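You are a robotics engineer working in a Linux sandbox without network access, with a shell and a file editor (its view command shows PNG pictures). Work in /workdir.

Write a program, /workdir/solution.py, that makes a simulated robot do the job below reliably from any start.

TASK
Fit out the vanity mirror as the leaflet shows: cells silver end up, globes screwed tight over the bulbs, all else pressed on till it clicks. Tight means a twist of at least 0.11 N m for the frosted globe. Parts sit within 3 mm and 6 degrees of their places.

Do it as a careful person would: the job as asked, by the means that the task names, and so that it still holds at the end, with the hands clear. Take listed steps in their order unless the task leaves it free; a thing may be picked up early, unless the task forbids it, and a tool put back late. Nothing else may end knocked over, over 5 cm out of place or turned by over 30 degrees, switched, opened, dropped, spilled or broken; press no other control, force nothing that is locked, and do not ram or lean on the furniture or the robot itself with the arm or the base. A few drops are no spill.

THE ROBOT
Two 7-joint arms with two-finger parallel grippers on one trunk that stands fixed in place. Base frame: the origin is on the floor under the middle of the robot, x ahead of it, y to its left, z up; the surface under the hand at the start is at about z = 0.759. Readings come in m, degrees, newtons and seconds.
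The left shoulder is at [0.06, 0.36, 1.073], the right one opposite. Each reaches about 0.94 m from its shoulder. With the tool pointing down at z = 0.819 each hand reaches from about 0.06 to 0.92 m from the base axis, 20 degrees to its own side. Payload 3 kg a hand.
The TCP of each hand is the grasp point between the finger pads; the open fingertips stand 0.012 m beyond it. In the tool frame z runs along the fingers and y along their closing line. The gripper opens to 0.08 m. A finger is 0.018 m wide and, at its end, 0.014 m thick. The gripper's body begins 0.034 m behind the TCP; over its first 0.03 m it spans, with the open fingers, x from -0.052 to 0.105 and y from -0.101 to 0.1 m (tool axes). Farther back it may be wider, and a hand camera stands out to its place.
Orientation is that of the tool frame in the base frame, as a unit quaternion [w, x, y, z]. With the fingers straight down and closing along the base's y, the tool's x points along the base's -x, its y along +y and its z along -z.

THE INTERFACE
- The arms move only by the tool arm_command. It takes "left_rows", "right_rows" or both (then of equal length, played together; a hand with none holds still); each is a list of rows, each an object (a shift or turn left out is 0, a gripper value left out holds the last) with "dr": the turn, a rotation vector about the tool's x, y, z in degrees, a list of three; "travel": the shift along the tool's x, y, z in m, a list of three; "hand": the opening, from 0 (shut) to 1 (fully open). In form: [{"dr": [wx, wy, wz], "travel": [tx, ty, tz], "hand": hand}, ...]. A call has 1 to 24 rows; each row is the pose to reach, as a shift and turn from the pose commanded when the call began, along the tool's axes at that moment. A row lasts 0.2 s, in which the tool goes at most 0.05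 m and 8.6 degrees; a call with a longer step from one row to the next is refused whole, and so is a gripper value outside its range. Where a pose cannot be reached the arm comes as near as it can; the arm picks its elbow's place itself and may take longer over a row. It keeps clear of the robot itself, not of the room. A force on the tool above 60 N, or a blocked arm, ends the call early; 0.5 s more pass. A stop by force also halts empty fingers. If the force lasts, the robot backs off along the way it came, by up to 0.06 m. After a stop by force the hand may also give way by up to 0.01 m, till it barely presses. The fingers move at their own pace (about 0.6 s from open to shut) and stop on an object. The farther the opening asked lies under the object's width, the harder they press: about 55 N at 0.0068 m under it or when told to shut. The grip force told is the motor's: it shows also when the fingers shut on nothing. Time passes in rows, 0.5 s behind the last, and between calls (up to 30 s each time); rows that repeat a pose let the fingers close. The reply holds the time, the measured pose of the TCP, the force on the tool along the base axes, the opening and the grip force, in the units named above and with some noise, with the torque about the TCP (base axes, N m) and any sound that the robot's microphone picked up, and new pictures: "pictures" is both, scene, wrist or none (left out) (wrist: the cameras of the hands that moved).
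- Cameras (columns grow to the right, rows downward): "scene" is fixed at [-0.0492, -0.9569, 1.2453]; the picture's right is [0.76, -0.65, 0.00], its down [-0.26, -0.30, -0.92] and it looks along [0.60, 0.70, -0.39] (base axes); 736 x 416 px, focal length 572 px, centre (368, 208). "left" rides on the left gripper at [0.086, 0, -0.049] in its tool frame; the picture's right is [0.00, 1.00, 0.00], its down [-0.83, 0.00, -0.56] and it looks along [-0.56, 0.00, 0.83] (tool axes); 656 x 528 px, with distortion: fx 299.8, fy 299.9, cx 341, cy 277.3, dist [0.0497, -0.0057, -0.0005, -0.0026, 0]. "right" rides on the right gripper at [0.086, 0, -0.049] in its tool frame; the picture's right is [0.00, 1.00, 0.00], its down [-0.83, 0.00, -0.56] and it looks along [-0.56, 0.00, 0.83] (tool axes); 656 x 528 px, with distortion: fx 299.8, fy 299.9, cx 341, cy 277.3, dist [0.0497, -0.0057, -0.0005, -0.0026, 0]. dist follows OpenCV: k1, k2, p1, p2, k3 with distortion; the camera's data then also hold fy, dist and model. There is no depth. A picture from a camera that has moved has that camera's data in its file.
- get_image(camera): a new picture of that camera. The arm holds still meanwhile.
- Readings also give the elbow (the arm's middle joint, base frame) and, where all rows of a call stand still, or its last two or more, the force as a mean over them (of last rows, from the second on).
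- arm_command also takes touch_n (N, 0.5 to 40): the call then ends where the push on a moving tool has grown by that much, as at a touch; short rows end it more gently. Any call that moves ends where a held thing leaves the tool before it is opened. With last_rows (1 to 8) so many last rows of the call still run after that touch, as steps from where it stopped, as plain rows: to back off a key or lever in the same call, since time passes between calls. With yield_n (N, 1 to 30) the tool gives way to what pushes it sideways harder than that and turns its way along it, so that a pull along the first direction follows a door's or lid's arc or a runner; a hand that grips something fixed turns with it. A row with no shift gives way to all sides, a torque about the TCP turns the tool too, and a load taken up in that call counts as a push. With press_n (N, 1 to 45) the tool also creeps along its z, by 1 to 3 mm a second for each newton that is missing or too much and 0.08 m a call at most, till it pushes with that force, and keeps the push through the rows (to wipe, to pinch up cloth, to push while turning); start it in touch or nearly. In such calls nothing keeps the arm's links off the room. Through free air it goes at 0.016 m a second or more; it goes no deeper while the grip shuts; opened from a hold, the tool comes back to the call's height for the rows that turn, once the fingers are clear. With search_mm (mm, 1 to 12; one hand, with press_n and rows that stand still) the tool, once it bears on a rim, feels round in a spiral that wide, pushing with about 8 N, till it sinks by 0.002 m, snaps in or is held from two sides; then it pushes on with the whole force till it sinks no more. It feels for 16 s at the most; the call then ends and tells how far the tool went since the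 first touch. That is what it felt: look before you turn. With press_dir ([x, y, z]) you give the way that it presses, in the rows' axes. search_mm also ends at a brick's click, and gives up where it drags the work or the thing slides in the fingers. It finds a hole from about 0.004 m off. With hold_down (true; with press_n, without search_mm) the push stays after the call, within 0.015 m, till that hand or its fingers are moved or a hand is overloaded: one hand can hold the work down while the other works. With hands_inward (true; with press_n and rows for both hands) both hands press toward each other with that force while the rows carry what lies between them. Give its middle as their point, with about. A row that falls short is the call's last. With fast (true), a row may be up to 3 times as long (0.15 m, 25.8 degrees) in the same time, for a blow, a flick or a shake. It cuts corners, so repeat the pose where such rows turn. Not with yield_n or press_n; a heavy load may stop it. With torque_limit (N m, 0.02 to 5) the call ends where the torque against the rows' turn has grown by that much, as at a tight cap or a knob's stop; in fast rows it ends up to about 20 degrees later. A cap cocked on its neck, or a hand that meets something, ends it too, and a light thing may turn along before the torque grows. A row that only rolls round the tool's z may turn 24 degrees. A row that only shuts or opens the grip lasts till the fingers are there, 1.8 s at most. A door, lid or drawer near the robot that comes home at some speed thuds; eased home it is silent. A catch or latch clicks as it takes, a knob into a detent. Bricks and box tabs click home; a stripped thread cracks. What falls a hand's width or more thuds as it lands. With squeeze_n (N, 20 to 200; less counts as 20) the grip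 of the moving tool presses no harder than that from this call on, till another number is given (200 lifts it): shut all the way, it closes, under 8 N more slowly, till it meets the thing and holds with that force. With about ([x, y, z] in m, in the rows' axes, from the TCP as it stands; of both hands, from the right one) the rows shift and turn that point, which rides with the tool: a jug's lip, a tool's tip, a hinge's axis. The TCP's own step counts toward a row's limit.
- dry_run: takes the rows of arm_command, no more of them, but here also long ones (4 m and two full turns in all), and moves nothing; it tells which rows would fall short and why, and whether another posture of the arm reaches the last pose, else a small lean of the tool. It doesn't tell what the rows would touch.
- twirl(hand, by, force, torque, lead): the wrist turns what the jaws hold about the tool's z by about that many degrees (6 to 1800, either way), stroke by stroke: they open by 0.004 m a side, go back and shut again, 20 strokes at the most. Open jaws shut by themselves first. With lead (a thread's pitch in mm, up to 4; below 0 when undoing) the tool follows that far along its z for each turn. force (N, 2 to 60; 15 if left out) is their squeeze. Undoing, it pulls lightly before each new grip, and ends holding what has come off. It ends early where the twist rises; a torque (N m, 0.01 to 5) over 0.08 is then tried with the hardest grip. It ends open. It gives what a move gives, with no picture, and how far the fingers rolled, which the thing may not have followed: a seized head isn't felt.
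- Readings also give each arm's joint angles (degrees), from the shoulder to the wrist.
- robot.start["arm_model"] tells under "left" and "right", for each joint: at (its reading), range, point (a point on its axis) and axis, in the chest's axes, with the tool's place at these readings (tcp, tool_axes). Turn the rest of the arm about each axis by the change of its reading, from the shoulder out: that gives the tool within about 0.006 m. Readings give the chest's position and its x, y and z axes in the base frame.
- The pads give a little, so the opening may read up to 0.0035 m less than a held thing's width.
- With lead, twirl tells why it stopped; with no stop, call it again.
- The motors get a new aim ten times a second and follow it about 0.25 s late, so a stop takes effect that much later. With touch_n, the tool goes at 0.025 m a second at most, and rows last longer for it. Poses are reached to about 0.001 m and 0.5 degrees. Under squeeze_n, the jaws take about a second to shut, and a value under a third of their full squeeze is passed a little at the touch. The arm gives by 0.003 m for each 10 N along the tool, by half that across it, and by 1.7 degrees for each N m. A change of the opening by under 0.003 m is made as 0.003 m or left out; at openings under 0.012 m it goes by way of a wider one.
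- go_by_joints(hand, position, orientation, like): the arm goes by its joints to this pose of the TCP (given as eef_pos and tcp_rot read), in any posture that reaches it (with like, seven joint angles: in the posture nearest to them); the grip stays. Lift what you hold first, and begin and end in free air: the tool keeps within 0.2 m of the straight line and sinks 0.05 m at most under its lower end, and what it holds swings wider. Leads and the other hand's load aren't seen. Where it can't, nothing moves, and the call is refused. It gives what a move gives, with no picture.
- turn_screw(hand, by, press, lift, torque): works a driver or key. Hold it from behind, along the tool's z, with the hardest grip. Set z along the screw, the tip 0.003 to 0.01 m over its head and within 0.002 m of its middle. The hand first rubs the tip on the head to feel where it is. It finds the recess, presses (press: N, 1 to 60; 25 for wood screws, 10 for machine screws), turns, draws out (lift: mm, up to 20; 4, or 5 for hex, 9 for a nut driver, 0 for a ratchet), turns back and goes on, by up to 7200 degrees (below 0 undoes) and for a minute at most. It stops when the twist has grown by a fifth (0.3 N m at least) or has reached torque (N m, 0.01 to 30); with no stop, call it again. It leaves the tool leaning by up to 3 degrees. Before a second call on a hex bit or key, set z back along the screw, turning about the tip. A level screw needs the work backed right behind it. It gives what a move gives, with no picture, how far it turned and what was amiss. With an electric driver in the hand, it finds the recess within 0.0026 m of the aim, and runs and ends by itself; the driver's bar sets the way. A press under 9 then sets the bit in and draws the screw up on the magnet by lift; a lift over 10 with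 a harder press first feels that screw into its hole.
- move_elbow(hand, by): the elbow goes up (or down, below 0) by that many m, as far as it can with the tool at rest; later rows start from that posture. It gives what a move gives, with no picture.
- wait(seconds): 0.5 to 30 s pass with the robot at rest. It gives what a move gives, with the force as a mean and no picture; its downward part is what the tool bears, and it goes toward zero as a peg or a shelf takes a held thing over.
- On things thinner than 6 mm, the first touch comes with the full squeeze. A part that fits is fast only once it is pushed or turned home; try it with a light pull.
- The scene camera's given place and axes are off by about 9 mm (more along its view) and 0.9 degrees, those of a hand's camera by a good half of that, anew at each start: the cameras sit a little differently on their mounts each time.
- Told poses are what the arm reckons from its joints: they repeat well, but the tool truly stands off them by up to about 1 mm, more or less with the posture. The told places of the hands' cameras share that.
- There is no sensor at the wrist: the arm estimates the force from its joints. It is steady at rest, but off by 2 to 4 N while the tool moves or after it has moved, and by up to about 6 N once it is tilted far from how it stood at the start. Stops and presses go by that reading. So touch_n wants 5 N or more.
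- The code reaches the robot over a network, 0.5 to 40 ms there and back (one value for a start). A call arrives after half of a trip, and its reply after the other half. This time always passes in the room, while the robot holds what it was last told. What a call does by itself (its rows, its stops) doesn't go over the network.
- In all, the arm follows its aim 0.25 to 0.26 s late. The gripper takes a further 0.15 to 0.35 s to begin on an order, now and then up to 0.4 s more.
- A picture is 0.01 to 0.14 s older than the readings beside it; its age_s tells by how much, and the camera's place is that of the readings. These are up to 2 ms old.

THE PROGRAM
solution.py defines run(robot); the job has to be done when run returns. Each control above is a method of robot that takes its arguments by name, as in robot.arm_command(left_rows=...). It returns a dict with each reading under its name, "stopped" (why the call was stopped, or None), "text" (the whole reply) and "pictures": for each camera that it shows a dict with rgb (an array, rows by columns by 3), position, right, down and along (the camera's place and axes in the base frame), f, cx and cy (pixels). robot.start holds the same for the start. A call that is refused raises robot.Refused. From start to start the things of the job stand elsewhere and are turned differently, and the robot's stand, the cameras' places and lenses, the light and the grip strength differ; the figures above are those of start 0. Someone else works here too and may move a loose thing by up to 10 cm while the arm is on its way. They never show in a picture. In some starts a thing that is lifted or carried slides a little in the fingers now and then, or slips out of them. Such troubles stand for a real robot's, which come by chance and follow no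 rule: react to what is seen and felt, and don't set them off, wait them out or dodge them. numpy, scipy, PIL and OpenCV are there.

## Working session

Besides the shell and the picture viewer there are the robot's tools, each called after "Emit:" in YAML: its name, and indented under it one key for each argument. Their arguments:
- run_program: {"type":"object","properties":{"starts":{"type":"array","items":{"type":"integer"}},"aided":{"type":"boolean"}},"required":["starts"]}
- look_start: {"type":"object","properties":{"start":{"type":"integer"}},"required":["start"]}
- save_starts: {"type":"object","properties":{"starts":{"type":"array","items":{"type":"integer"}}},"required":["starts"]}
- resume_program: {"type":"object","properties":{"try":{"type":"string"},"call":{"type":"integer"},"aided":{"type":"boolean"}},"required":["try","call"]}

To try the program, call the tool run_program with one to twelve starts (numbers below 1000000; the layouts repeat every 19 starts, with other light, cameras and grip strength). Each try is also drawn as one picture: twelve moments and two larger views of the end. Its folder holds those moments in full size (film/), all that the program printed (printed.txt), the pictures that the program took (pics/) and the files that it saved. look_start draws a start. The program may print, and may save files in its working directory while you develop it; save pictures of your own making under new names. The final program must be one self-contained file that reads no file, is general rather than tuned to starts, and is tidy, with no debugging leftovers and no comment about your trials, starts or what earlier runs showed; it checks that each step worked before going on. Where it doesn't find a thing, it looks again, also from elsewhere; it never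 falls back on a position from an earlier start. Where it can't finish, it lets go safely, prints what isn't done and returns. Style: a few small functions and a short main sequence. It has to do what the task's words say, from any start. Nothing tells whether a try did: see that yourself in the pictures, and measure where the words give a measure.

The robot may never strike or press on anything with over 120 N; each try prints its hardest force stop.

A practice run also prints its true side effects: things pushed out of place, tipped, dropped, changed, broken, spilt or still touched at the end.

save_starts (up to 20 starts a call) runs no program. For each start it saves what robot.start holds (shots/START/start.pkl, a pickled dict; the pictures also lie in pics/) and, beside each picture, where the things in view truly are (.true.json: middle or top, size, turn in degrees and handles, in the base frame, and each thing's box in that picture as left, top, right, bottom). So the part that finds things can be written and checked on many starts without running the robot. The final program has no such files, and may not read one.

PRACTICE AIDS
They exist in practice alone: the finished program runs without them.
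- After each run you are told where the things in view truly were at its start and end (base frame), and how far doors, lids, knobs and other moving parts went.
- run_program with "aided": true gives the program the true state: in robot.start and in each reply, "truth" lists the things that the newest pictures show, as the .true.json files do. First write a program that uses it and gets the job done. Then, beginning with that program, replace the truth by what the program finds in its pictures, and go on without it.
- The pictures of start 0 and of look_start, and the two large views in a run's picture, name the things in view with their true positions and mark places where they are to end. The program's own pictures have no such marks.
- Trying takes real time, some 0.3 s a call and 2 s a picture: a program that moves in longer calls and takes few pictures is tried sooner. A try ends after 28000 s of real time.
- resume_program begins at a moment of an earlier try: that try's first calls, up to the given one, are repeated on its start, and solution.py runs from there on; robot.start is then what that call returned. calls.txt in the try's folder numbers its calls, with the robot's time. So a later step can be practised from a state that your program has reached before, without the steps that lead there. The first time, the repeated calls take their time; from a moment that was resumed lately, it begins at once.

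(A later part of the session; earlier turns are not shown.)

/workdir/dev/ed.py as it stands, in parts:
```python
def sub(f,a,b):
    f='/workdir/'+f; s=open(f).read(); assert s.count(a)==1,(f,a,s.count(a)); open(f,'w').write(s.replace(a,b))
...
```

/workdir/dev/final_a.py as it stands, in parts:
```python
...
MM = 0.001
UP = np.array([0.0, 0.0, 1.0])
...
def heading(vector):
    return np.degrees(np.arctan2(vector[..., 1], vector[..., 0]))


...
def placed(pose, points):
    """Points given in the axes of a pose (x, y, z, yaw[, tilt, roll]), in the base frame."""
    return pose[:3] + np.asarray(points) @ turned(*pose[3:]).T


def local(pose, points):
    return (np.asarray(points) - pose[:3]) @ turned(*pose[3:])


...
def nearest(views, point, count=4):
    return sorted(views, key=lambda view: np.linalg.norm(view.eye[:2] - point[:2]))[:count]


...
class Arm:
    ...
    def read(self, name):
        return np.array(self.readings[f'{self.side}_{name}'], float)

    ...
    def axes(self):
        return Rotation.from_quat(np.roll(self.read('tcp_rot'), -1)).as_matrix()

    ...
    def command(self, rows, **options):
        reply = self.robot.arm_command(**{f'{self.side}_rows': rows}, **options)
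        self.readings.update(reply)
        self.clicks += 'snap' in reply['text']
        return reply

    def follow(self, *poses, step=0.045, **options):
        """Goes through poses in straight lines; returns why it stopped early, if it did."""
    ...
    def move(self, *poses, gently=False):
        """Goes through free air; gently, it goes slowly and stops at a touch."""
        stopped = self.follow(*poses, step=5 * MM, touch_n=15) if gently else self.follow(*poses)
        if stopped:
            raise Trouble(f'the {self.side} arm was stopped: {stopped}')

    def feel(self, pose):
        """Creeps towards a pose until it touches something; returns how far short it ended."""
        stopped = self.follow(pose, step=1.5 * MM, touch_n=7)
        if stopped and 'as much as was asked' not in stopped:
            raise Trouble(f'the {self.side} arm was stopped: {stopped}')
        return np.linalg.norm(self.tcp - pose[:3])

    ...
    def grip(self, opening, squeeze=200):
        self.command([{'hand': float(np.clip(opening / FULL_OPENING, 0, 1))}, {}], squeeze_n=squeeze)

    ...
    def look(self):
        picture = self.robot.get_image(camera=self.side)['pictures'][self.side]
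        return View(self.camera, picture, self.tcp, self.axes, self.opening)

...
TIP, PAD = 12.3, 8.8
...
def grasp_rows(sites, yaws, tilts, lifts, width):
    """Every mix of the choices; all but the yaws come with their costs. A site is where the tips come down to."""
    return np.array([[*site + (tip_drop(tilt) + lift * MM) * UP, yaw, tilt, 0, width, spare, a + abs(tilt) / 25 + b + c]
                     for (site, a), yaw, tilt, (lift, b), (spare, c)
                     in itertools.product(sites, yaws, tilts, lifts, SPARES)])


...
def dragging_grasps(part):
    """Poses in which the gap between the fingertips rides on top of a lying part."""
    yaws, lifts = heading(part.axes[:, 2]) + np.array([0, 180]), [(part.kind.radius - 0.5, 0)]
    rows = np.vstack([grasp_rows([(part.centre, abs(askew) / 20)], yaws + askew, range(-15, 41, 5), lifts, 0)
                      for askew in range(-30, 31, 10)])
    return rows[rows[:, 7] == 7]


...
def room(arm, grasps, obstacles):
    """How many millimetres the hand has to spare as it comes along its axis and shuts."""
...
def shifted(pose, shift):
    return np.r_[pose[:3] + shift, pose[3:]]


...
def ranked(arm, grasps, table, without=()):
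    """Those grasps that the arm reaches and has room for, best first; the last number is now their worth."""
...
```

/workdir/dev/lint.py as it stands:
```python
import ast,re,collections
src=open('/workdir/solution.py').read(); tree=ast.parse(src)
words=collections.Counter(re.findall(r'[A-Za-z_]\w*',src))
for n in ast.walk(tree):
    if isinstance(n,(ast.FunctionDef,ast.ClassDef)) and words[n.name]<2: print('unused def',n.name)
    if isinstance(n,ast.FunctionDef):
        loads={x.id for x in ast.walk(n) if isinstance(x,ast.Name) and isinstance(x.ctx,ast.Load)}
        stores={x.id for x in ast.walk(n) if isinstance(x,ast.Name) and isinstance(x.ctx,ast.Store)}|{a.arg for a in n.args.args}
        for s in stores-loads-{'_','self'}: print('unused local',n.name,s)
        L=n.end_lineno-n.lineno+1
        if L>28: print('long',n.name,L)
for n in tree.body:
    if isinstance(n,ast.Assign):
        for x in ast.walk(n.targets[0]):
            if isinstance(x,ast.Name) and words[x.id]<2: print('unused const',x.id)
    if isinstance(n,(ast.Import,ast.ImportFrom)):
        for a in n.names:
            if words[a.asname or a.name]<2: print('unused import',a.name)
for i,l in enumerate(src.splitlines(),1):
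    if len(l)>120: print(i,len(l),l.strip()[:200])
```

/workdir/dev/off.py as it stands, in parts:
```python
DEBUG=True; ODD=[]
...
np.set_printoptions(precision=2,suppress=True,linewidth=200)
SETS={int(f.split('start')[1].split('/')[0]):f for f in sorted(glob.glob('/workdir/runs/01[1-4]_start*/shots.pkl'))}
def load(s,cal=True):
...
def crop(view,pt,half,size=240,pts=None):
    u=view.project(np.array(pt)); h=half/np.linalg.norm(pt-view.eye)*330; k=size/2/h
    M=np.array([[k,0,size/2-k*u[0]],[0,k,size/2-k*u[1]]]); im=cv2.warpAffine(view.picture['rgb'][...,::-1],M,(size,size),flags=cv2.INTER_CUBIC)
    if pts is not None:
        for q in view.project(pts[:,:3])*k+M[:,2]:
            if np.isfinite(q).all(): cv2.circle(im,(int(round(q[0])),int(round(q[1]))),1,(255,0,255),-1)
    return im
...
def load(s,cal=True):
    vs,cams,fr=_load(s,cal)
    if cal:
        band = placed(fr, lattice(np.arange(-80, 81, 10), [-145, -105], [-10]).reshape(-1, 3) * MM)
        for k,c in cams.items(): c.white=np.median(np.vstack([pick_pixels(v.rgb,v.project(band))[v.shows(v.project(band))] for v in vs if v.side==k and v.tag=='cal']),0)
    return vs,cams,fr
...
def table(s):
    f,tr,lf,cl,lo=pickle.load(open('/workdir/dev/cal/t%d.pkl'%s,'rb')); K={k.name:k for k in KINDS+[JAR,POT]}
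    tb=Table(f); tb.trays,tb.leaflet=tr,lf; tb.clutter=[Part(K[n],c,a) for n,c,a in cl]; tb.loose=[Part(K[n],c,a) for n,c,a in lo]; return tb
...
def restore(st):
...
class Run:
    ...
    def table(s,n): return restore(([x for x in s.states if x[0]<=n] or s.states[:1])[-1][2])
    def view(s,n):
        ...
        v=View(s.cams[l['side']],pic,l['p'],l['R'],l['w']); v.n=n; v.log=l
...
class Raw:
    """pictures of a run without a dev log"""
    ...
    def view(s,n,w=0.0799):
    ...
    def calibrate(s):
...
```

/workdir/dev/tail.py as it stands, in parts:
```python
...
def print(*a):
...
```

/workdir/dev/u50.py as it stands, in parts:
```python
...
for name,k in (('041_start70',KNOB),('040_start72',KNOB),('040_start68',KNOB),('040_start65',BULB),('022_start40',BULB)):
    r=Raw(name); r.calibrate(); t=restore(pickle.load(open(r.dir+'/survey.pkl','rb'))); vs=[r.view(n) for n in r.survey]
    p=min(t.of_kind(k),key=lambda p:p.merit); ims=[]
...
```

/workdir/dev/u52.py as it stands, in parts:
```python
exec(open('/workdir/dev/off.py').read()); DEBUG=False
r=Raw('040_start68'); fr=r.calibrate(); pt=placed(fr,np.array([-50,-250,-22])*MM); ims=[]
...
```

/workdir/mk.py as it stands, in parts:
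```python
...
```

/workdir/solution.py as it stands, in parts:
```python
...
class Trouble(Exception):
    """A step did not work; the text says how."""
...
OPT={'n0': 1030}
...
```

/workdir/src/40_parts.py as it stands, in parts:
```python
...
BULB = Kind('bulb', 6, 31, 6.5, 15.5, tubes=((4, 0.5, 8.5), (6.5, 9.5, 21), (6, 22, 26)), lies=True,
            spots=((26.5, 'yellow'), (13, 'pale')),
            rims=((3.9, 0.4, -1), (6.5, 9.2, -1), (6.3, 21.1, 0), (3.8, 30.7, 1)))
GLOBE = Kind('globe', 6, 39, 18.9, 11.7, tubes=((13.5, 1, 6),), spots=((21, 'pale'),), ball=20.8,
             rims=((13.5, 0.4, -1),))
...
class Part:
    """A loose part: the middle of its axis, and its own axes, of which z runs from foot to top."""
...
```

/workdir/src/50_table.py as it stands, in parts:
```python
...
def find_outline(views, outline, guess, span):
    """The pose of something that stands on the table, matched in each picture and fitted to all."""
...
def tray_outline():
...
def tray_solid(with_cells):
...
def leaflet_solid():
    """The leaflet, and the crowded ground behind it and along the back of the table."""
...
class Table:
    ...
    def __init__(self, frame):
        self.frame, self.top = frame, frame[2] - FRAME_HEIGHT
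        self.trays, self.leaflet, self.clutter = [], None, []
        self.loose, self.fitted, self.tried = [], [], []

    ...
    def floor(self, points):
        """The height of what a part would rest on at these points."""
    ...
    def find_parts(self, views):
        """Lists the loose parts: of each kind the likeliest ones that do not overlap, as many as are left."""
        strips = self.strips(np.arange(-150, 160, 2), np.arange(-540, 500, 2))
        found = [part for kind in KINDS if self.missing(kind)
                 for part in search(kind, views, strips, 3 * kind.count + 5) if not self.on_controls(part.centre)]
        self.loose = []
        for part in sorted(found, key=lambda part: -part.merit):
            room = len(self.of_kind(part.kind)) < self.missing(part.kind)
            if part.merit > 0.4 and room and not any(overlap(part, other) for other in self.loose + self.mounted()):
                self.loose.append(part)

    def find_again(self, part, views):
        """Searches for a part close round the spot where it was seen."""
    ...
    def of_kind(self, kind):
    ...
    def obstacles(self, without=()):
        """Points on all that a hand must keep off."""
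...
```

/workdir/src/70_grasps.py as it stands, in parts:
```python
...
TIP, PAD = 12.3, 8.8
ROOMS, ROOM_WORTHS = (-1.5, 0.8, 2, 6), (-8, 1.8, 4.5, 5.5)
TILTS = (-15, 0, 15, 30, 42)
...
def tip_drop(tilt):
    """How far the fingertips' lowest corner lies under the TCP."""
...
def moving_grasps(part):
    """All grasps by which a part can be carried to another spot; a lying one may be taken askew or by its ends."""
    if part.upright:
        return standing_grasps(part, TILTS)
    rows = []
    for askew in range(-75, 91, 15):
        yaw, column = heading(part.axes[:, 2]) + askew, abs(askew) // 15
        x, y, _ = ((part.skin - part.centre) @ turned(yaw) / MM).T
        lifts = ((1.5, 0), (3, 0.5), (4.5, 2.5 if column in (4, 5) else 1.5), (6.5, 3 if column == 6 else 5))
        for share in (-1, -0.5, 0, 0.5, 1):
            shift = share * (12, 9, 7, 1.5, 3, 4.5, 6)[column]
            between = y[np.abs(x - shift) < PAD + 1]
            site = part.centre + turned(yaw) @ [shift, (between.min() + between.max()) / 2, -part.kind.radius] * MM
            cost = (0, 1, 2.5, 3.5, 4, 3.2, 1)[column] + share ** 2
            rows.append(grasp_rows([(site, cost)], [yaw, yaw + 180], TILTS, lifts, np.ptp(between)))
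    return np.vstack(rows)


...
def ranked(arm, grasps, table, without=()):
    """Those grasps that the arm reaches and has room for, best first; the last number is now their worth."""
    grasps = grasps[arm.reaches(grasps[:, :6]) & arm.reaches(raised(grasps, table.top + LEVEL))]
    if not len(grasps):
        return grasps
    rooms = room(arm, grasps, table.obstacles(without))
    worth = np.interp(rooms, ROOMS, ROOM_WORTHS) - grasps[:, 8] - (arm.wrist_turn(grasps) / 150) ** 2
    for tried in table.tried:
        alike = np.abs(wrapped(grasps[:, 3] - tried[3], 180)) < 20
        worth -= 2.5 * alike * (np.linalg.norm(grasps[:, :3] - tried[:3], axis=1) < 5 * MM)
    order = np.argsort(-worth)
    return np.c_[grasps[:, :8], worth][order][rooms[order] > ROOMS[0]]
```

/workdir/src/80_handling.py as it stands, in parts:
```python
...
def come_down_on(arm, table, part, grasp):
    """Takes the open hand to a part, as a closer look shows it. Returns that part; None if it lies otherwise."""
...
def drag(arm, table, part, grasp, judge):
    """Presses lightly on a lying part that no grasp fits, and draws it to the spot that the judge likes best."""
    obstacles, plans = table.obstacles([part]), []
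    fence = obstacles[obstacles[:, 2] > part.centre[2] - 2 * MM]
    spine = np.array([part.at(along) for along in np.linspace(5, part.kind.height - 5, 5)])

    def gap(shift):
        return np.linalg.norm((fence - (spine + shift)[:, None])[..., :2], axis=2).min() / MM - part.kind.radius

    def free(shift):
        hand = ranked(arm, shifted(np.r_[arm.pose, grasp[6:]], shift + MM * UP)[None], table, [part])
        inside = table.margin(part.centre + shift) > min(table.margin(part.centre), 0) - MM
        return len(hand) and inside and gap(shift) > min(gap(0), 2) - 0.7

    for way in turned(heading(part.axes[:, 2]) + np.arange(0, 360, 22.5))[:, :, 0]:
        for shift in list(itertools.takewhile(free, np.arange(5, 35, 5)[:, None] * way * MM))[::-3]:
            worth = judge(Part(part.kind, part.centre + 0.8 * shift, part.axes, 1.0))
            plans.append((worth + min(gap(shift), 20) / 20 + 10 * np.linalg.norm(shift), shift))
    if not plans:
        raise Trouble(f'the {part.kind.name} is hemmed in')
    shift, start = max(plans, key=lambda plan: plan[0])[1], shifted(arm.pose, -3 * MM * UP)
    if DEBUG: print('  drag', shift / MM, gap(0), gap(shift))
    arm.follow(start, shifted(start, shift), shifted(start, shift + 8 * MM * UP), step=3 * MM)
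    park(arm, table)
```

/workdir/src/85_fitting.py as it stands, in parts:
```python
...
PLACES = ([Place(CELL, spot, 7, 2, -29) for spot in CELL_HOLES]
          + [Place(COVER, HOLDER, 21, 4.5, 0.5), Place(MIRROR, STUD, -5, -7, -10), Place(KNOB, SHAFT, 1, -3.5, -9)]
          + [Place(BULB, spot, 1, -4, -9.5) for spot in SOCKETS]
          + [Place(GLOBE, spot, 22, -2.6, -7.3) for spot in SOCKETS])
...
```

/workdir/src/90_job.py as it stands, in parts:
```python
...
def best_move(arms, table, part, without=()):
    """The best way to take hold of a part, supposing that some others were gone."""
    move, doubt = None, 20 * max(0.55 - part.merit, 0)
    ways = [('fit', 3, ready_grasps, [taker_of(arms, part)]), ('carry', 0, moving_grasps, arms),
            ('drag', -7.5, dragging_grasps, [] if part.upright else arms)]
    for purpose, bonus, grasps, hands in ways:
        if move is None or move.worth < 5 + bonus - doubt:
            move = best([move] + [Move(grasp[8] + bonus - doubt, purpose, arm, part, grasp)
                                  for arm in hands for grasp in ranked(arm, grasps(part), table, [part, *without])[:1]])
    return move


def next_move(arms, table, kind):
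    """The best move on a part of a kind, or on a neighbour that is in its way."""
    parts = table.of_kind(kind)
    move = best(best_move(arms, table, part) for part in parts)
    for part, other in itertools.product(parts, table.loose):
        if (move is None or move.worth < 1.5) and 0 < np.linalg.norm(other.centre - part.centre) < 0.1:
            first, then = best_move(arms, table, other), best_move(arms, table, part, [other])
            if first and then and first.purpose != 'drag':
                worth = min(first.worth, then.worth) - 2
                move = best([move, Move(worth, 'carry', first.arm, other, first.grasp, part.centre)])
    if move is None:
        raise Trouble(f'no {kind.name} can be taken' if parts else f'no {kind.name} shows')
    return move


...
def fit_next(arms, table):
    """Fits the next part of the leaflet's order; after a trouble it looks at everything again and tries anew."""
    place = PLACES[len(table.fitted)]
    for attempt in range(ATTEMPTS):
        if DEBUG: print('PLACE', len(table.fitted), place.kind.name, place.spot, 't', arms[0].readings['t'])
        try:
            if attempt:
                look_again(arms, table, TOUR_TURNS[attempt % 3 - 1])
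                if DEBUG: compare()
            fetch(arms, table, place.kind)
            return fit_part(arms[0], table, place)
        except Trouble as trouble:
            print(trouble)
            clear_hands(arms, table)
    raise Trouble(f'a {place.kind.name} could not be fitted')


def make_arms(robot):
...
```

```bash
cd /workdir && cat > dev/x_pinch.py <<'E'

def job(arms,table):
    arm=arms[0]
    part=min(table.of_kind(BULB),key=lambda p:np.linalg.norm(local(table.frame,p.centre)[:2]/MM-OPT['at']))
    for lift in OPT['lifts']:
        yaw=heading(part.axes[:,2])
        g=ranked(arm,grasp_rows([(part.centre-6.5*MM*UP,0)],[yaw,yaw+180],[0],[(lift,0)],13),table,[part])
        if not len(g): print('lift',lift,'no room'); continue
        g=g[0]; seen=come_down_on(arm,table,part,g)
        if seen is None: part=min(table.of_kind(BULB),key=lambda p:np.linalg.norm(p.centre-part.centre)); print('moved'); continue
        part=seen; p=arm.pose; arm.grip(0,20); w0=arm.opening/MM; f=arm.read('contact_force')[2]
        s=arm.follow(shifted(p,0.014*UP)); w1=arm.opening/MM
        if w1>5: arm.follow(shifted(p,0.1*UP),shifted(p,[0.0,0.15,0.1]),shifted(p,0.1*UP),shifted(p,0.014*UP))
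        w2=arm.opening/MM
        print('lift %.1f true %.1f w %.1f %.1f %.1f f %.0f'%(lift,(p[2]-table.floor(part.centre))/MM-TIP,w0,w1,w2,f))
        if w2>5: arm.feel(p)
        arm.grip(0.02); arm.move(shifted(p,0.08*UP))
E
python mk.py 041_start68:50 "at=(-76,-248)" "lifts=(8,9,10,11,9.5)" dev/x_pinch.py
```

```text
built 1686 lines
```

Emit:
resume_program:
  try: "041_start68"
  call: 50

```text
start 68: the program ran to its end; ended at 175 s after 55 calls; force stops 0; side effects: none; picture: runs/043_start68/film.png
truly, at the start (base frame, m): vanity mirror frame middle [0.612, 0.205, 0.778], turned -95.0 degrees; battery cell middle [0.707, 0.572, 0.789], turned -96.0 degrees; battery cell middle [0.701, 0.512, 0.789], turned -96.0 degrees; small bulb middle [0.714, 0.621, 0.77], turned -1.0 degrees; small bulb middle [0.519, 0.006, 0.77], turned -19.0 degrees; small bulb middle [0.715, 0.477, 0.77], turned 132.0 degrees; small bulb middle [0.695, 0.007, 0.765], turned -91.0 degrees; small bulb middle [0.602, 0.38, 0.765], turned 136.0 degrees; small bulb middle [0.693, -0.066, 0.765], turned -95.0 degrees; frosted globe middle [0.649, 0.608, 0.783], turned -96.0 degrees; frosted globe middle [0.571, -0.016, 0.783], turned -92.0 degrees; frosted globe middle [0.64, 0.528, 0.783], turned -96.0 degrees; frosted globe middle [0.569, -0.096, 0.783], turned -92.0 degrees; frosted globe middle [0.632, 0.449, 0.783], turned -96.0 degrees; frosted globe middle [0.566, -0.176, 0.783], turned -92.0 degrees; battery cover middle [0.694, 0.442, 0.775], turned -96.0 degrees
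truly, at the end (base frame, m): vanity mirror frame middle [0.612, 0.205, 0.778], turned -95.0 degrees; battery cell middle [0.707, 0.572, 0.789], turned -96.0 degrees; battery cell middle [0.701, 0.512, 0.789], turned -96.0 degrees; small bulb middle [0.518, 0.001, 0.77], turned -110.0 degrees; small bulb middle [0.695, 0.007, 0.765], turned -91.0 degrees; small bulb middle [0.693, -0.066, 0.765], turned -95.0 degrees; frosted globe middle [0.649, 0.608, 0.783], turned -96.0 degrees; frosted globe middle [0.571, -0.017, 0.783], turned -92.0 degrees; frosted globe middle [0.64, 0.528, 0.783], turned -96.0 degrees; frosted globe middle [0.569, -0.097, 0.783], turned -92.0 degrees; frosted globe middle [0.632, 0.449, 0.783], turned -96.0 degrees; frosted globe middle [0.567, -0.177, 0.783], turned -92.0 degrees; battery cover middle [0.694, 0.442, 0.775], turned -96.0 degrees; dimmer knob middle [0.632, -0.039, 0.771], turned -91.0 degrees; magnifying mirror middle [0.63, -0.139, 0.771], turned -92.0 degrees; right bulb tray middle [0.577, -0.098, 0.766], turned -91.0 degrees
[62] lift 8.0 true 8.5 w 10.4 10.4 10.4 f 3 | [74] lift 9.0 true 8.9 w 0.0 0.0 0.0 f 7 | [81] moved | [92] lift 11.0 true 11.2 w 0.0 0.0 0.0 f 4 | [103] lift 9.5 true 9.3 w 0.0 0.0 0.0 f 7 | [105] END fitted 0 calls 105 looks 10
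```

```bash
cd /workdir && cat > dev/x_drag.py <<'E'

def job(arms,table):
    arm=arms[0]
    part=min(table.of_kind(BULB),key=lambda p:np.linalg.norm(local(table.frame,p.centre)[:2]/MM-OPT['at']))
    for depth,dist in OPT['tries']:
        yaw=heading(part.axes[:,2])
        g=ranked(arm,dragging_grasps(part),table,[part])[0]; seen=come_down_on(arm,table,part,g); table.tried.clear()
        if seen is None: part=min(table.of_kind(BULB),key=lambda p:np.linalg.norm(p.centre-part.centre)); print('moved'); continue
        part=seen; p=arm.pose; f0=arm.read('contact_force')[2]; shift=part.axes[:,2]*dist*MM; start=shifted(p,-depth*MM*UP)
        before=local(table.trays[1],part.centre); t0=table.trays[1].copy()
        arm.command([{'travel':((-depth*MM*UP+shift*k/5)@arm.axes).tolist()} for k in (0,0,1,2,3,4,5)]); f1=arm.read('contact_force')[2]
        arm.move(shifted(arm.pose,0.06*UP)); vs=[arm.look()]; arm.move(shifted(arm.pose,0.06*UP)); arm.grip(0.08); vs.append(arm.look())
        new=table.find_again(Part(BULB,part.centre+shift/2,part.axes),vs); table.loose[table.loose.index(part)]=new
        table.trays[1]=find_outline(vs,tray_outline(),table.trays[1],0.03)
        print('depth %.1f at %.1f f %.0f %.0f moved %.1f in tray %.1f tray turned %.1f'%(depth,(p[2]-table.floor(part.centre))/MM-TIP,f0,f1,np.linalg.norm(new.centre-part.centre)/MM,np.linalg.norm(local(table.trays[1],new.centre)-before)/MM,table.trays[1][3]-t0[3])); part=new
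E
python mk.py 041_start68:50 "at=(-76,-248)" "tries=((0.5,10),(1,-8),(1.5,10),(2,-10),(3,10),(1.2,10))" dev/x_drag.py
```

```text
built 1684 lines
```

Emit:
resume_program:
  try: "041_start68"
  call: 50

```text
start 68: the program ran to its end; ended at 203 s after 80 calls; force stops 0; side effects: none; picture: runs/044_start68/film.png
truly, at the start (base frame, m): vanity mirror frame middle [0.612, 0.205, 0.778], turned -95.0 degrees; battery cell middle [0.707, 0.572, 0.789], turned -96.0 degrees; battery cell middle [0.701, 0.512, 0.789], turned -96.0 degrees; small bulb middle [0.714, 0.621, 0.77], turned -1.0 degrees; small bulb middle [0.519, 0.006, 0.77], turned -19.0 degrees; small bulb middle [0.715, 0.477, 0.77], turned 132.0 degrees; small bulb middle [0.695, 0.007, 0.765], turned -91.0 degrees; small bulb middle [0.602, 0.38, 0.765], turned 136.0 degrees; small bulb middle [0.693, -0.066, 0.765], turned -95.0 degrees; frosted globe middle [0.649, 0.608, 0.783], turned -96.0 degrees; frosted globe middle [0.571, -0.016, 0.783], turned -92.0 degrees; frosted globe middle [0.64, 0.528, 0.783], turned -96.0 degrees; frosted globe middle [0.569, -0.096, 0.783], turned -92.0 degrees; frosted globe middle [0.632, 0.449, 0.783], turned -96.0 degrees; frosted globe middle [0.566, -0.176, 0.783], turned -92.0 degrees; battery cover middle [0.694, 0.442, 0.775], turned -96.0 degrees
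truly, at the end (base frame, m): vanity mirror frame middle [0.612, 0.205, 0.778], turned -95.0 degrees; battery cell middle [0.707, 0.572, 0.789], turned -96.0 degrees; battery cell middle [0.701, 0.512, 0.789], turned -96.0 degrees; small bulb middle [0.531, 0.004, 0.77], turned -110.0 degrees; small bulb middle [0.695, 0.007, 0.765], turned -91.0 degrees; small bulb middle [0.693, -0.066, 0.765], turned -95.0 degrees; frosted globe middle [0.649, 0.608, 0.783], turned -96.0 degrees; frosted globe middle [0.584, -0.022, 0.783], turned -96.0 degrees; frosted globe middle [0.64, 0.528, 0.783], turned -96.0 degrees; frosted globe middle [0.576, -0.101, 0.783], turned -96.0 degrees; frosted globe middle [0.632, 0.449, 0.783], turned -96.0 degrees; frosted globe middle [0.568, -0.181, 0.783], turned -96.0 degrees; battery cover middle [0.694, 0.442, 0.775], turned -96.0 degrees; dimmer knob middle [0.644, -0.048, 0.771], turned -96.0 degrees; magnifying mirror middle [0.634, -0.147, 0.771], turned -96.0 degrees; right bulb tray middle [0.584, -0.102, 0.766], turned -96.0 degrees
[64] depth 0.5 at 12.1 f 0 3 moved 8.9 in tray 1.7 tray turned -2.2 | [77] depth 1.0 at 12.6 f 1 4 moved 6.6 in tray 3.6 tray turned 0.1 | [90] depth 1.5 at 13.0 f 0 1 moved 5.6 in tray 2.7 tray turned -0.1 | [103] depth 2.0 at 12.8 f 0 2 moved 8.4 in tray 7.3 tray turned 0.3 | [116] depth 3.0 at 13.1 f 0 5 moved 8.8 in tray 0.6 tray turned -2.0 | [130] depth 1.2 at 12.4 f 2 2 moved 3.4 in tray 3.3 tray turned -0.0 | [130] END fitted 0 calls 130 looks 24
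```

```bash
cd /workdir && cat > /tmp/e.py <<'E'
exec(open('/workdir/dev/ed.py').read())
sub('src/70_grasps.py',"""(6.5, 3 if column == 6 else 5))
""","""(6.5, 3 if column == 6 else 5))
        lifts += ((8, 6.5),) * (column in (0, 6))
""")
sub('src/90_job.py',"""    move, doubt = None, 20 * max(0.55 - part.merit, 0)
""","""    move, doubt = None, 20 * max(0.55 - part.merit, 0)
    floor_follows = (2 + table.drags) * (table.floor(part.centre) > table.top)
""")
sub('src/90_job.py',"('drag', -7.5, dragging_grasps","('drag', -7.5 - floor_follows, dragging_grasps")
sub('src/50_table.py',"self.loose, self.fitted, self.tried = [], [], []","self.loose, self.fitted, self.tried, self.drags = [], [], [], 0")
sub('src/80_handling.py',"""shifted(start, shift + 8 * MM * UP), step=3 * MM)
""","""shifted(start, shift + 8 * MM * UP), step=3 * MM)
    table.drags += 1
""")
E
python /tmp/e.py; cat > dev/u53.py <<'E'
exec(open('/workdir/dev/off.py').read()); DEBUG=False
arms=make_arms(Rb)
for name in sys.argv[1:]:
    t=restore(pickle.load(open('/workdir/runs/'+name+'/survey.pkl','rb'))); t.loose=[p for p in t.loose if p.kind in (BULB,GLOBE)]; t.fitted=PLACES[:5]; out=[]
    while t.of_kind(BULB):
        try: m=next_move(arms,t,BULB)
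        except Trouble: out.append('NONE'); break
        if m.worth<0.5 or m.part.kind is GLOBE: out.append('%s %s%s %.1f w%.0f l%.1f'%(m.purpose,m.part.kind.name[0],str((local(t.frame,m.part.centre)[:2]*1e3).round().astype(int).tolist()).replace(' ',''),m.worth,m.grasp[6],(m.grasp[2]-tip_drop(m.grasp[4])-m.part.centre[2])/MM+6.5))
        t.loose.remove(m.part)
        if m.part.kind is BULB: t.fitted=PLACES[:len(t.fitted)+1]
    s=int(name.split('start')[1]); print(s%19,s,'; '.join(out),flush=True)
E
python dev/u53.py $(cd runs; ls -d 04*/survey.pkl 022*/survey.pkl | cut -d/ -f1) > /tmp/a.txt 2>&1 & cd /workdir; python dev/u53.py $(cd runs; ls -d 03*/survey.pkl 027*/survey.pkl| cut -d/ -f1) > /tmp/b.txt 2>&1; wait; cat /tmp/a.txt /tmp/b.txt | sort -n
```

```text
Still running in the background as job /tmp/bash_jobs.1000/995ce6370e78 (pid 6862).
```

```bash
cat /tmp/bash_jobs.1000/995ce6370e78/stdout /tmp/bash_jobs.1000/995ce6370e78/stderr | sed 's/carry //g'
```

```text
0 57 b[-61,-334] 0.4 w31 l6.5
1 58 g[-14,-286] -1.2 w38 l-1.3; b[100,277] -3.2 w33 l1.5
1 58 g[-14,-286] -1.2 w38 l-1.3; b[99,277] -7.4 w33 l3.0
2 40 b[-79,242] 0.2 w31 l6.5; b[-41,-232] -0.0 w32 l1.5
2 59 b[-41,-231] 0.3 w32 l1.5
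3 41 b[-43,390] 0.5 w31 l6.5; b[-49,248] -0.2 w16 l4.5; b[-50,176] -0.3 w13 l6.5; b[121,-486] -9.1 w33 l6.5
3 41 b[-50,248] 0.3 w13 l4.5; b[-51,177] -0.3 w13 l6.5; b[123,-484] -8.9 w33 l6.5
3 60 b[-50,176] -0.5 w13 l6.5; b[122,-484] -7.2 w33 l4.5
4 61 b[85,-318] -0.3 w31 l6.5
5 43 b[-39,-258] -1.7 w13 l8.0
5 62 b[-38,-258] 0.2 w13 l4.5; b[68,362] -1.0 w13 l6.5
6 44 b[-96,218] 0.0 w32 l1.5; b[10,158] -2.1 w13 l8.0; b[95,-454] -2.8 w31 l6.5
7 45 g[10,186] 1.1 w38 l-1.3; b[76,249] 0.4 w31 l6.5; b[-69,318] -0.3 w31 l4.5
7 64 g[9,187] 1.0 w38 l-1.3; b[75,250] 0.4 w31 l6.5; b[-69,319] -0.5 w13 l6.5
8 65 
9 66 
10 67 b[89,-457] -2.8 w31 l6.5
11 49 b[-76,-247] -2.7 w13 l8.0
11 68 b[-77,-248] -2.4 w31 l6.5
11 68 g[-22,-265] -2.4 w38 l-1.3; b[-76,-248] -0.4 w31 l6.5
12 50 b[74,-228] -1.3 w16 l4.5; b[114,305] -2.7 w31 l3.0; b[92,-447] -3.4 w13 l8.0
12 69 b[73,-229] 0.5 w13 l4.5; b[115,306] 0.4 w31 l1.5; b[90,-447] -2.0 w13 l6.5
13 51 b[-91,-226] -0.2 w14 l3.0; fit b[82,-238] -1.1 w13 l1.5
13 70 b[-92,-225] 0.0 w32 l1.5; b[137,303] -0.1 w31 l1.5; g[7,-260] -1.2 w38 l-1.3
13 70 b[-92,-225] 0.1 w32 l1.5; b[138,303] -0.6 w31 l1.5; b[81,-238] -1.2 w16 l4.5
14 52 
14 71 b[-56,213] 0.3 w31 l4.5
15 53 b[72,135] 0.1 w33 l1.5; b[55,-233] -0.4 w31 l6.5
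15 72 b[73,135] 0.4 w33 l1.5; g[27,-262] 0.3 w38 l-1.3
16 54 b[67,388] -0.1 w13 l6.5; b[-30,-394] -0.4 w13 l6.5
17 55 b[-49,-238] -0.3 w31 l6.5; b[-57,-466] -3.4 w31 l6.5
18 56 b[85,236] -0.4 w13 l6.5; b[63,-462] -1.7 w31 l6.5
18 56 b[85,237] -0.1 w32 l1.5; g[4,-436] -2.0 w38 l-1.3; b[63,-462] 0.0 w21 l3.0
```

```bash
cd /workdir && cat > dev/u54.py <<'E'
exec(open('/workdir/dev/off.py').read()); DEBUG=False
np.set_printoptions(precision=1)
arms=make_arms(Rb); rows=[]
for name,at in (('034_start58',(100,277)),('035_start58',(100,277)),('034_start60',(122,-485)),('027_start41',(122,-485))):
    r=Raw(name); r.calibrate(); t=restore(pickle.load(open(r.dir+'/survey.pkl','rb'))); vs=[r.view(n) for n in r.survey]
    b=min(t.of_kind(BULB),key=lambda p:np.linalg.norm(local(t.frame,p.centre)[:2]/MM-at)); t.loose=[b]+t.of_kind(GLOBE)
    tr=t.trays[at[1]<0]
    print(name,'in tray',local(tr,b.centre)/MM,'in leaflet',local(t.leaflet,b.centre)/MM,'head %.1f'%(heading(b.axes[:,2])-tr[3]),b.centre*1e3)
    for arm in arms:
      for G in (moving_grasps,dragging_grasps):
        g=ranked(arm,G(b),t,[b])[:1]
        if len(g): print('  ',arm.side,G.__name__,g[0,3:],{k:room(arm,g,ob)[0].round(1).item() for k,ob in dict(leaf=placed(t.leaflet,leaflet_solid()),tray=placed(tr,tray_solid(at[1]>0)),loose=np.vstack([p.skin for p in t.loose if p is not b]),clut=np.vstack([p.skin for p in t.clutter])).items()})
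    if name[:3]=='034':
        ob=t.obstacles([b]); rows.append(np.hstack([crop(v,b.centre,0.13,450,p) for v,p in zip([*nearest(vs,b.centre,2),nearest(vs,b.centre,1)[0]],(None,None,placed(t.leaflet,leaflet_solid())))]))
cv2.imwrite('/workdir/v/e.png',np.vstack(rows))
E
python dev/u54.py
```

```text
034_start58 in tray [99.5 24.2  6. ] in leaflet [222.8 787.8   6. ] head -111.1 [581.3 519.6 760.1]
   left moving_grasps [ 3.4  0.   0.  32.5  4.  -3.2] {'leaf': 2.0, 'tray': 0.7, 'loose': 2.0, 'clut': 2.0}
   left dragging_grasps [ 48.4 -15.    0.    0.    7.   -3.7] {'leaf': 0.1, 'tray': 3.5, 'loose': 3.5, 'clut': 3.5}
035_start58 in tray [99.1 24.   6.3] in leaflet [224.1 787.5   6.3] head -112.6 [581.5 519.5 760.3]
   left moving_grasps [ 1.8  0.   0.  32.5  2.5 -7.4] {'leaf': 1.2, 'tray': -0.1, 'loose': 1.2, 'clut': 1.2}
   left dragging_grasps [ 46.8 -15.    0.    0.    7.   -0.1] {'leaf': 1.1, 'tray': 3.5, 'loose': 3.5, 'clut': 3.5}
034_start60 in tray [  98.5 -115.5    6.6] in leaflet [195.   29.4   6.6] head -98.8 [ 504.1 -394.4  768.9]
   right moving_grasps [-7.2 30.   0.  32.5 12.  -7.2] {'leaf': 0.6, 'tray': 1.6, 'loose': 6.0, 'clut': 1.0}
   right dragging_grasps [47.8 30.   0.   0.   7.  -3.2] {'leaf': 0.2, 'tray': 3.5, 'loose': 3.5, 'clut': 2.0}
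027_start41 in tray [  98.6 -117.2    5.3] in leaflet [195.4  28.3   5.3] head -97.8 [ 503.  -395.5  767.7]
   right moving_grasps [-6.3 30.   0.  32.5 12.  -9.1] {'leaf': 0.7, 'tray': 2.3, 'loose': 6.0, 'clut': 1.9}
   right dragging_grasps [48.7 30.   0.   0.   7.  -4.1] {'leaf': -0.0, 'tray': 2.0, 'loose': 3.5, 'clut': 2.1}
```

View /workdir/v/e.png

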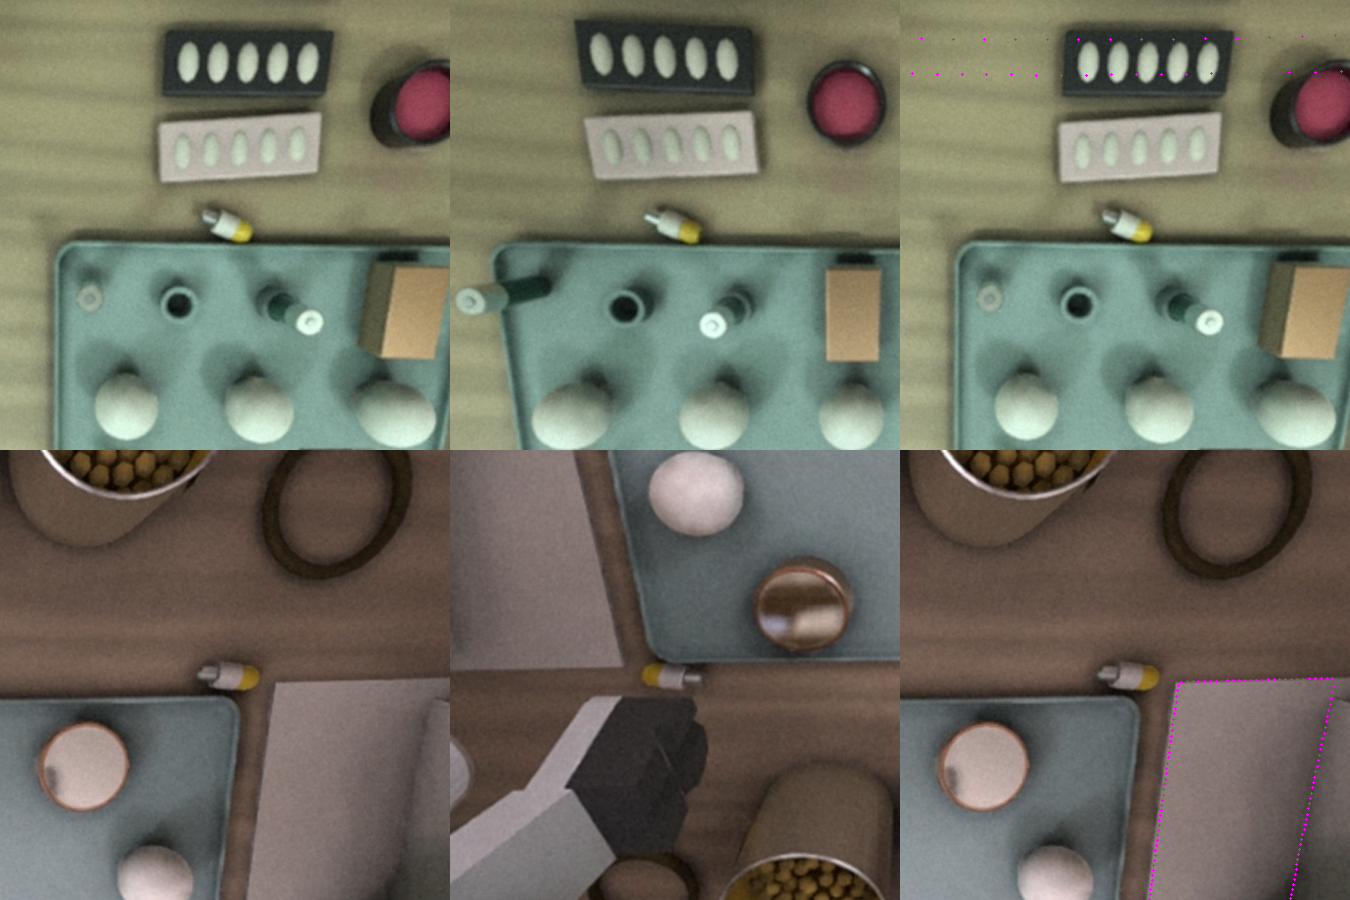

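```bash
cd /workdir && cat > /tmp/e.py <<'E'
exec(open('/workdir/dev/ed.py').read())
sub('src/50_table.py',"        self.loose, self.fitted, self.tried, self.drags = [], [], [], 0\n","""        self.loose, self.fitted = [], []
        self.tried = []  # grasps that did not work
        self.drags = 0   # how often a part was dragged, which may pull its tray along
        self.leeway = 0  # how many millimetres of room a grasp may lack, once there was no other
""")
sub('src/50_table.py',"part.merit > 0.4 and room","part.merit > 0.37 and room")
sub('src/70_grasps.py',"ROOMS, ROOM_WORTHS = (-1.5, 0.8, 2, 6), (-8, 1.8, 4.5, 5.5)","ROOMS, ROOM_WORTHS, LEAST_ROOM = (-12, 0.8, 2, 6), (-52.7, 1.8, 4.5, 5.5), -1.5")
sub('src/70_grasps.py',"rooms[order] > ROOMS[0]]","rooms[order] > LEAST_ROOM - table.leeway]")
sub('src/90_job.py',"""    if move is None:
        raise Trouble(f'no {kind""","""    if move is None:
        table.leeway += bool(parts)
        raise Trouble(f'no {kind""")
sub('src/90_job.py',"    place = PLACES[len(table.fitted)]\n","    place, table.leeway = PLACES[len(table.fitted)], 0\n")
sub('src/90_job.py',"floor_follows = (2","tray_risk = (2")
sub('src/90_job.py',"-7.5 - floor_follows","-7.5 - tray_risk")
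E
python /tmp/e.py; python dev/u17.py 042_start70 1058; python mk.py final && python dev/lint.py && cp solution.py dev/final_b.py
```

```text
[136.9 303.1 -27.4] (np.float64(-1.3792502571644536), 'carry', 'left', array([354.6,   0. ,   0. ,  31. ,   4. ,  -1.4]))
next bulb -1.3792502571644536 carry left [354.6   0.    0.   31.    4.   -1.4] 1.0407676696777344
built 1590 lines
unused def run
```

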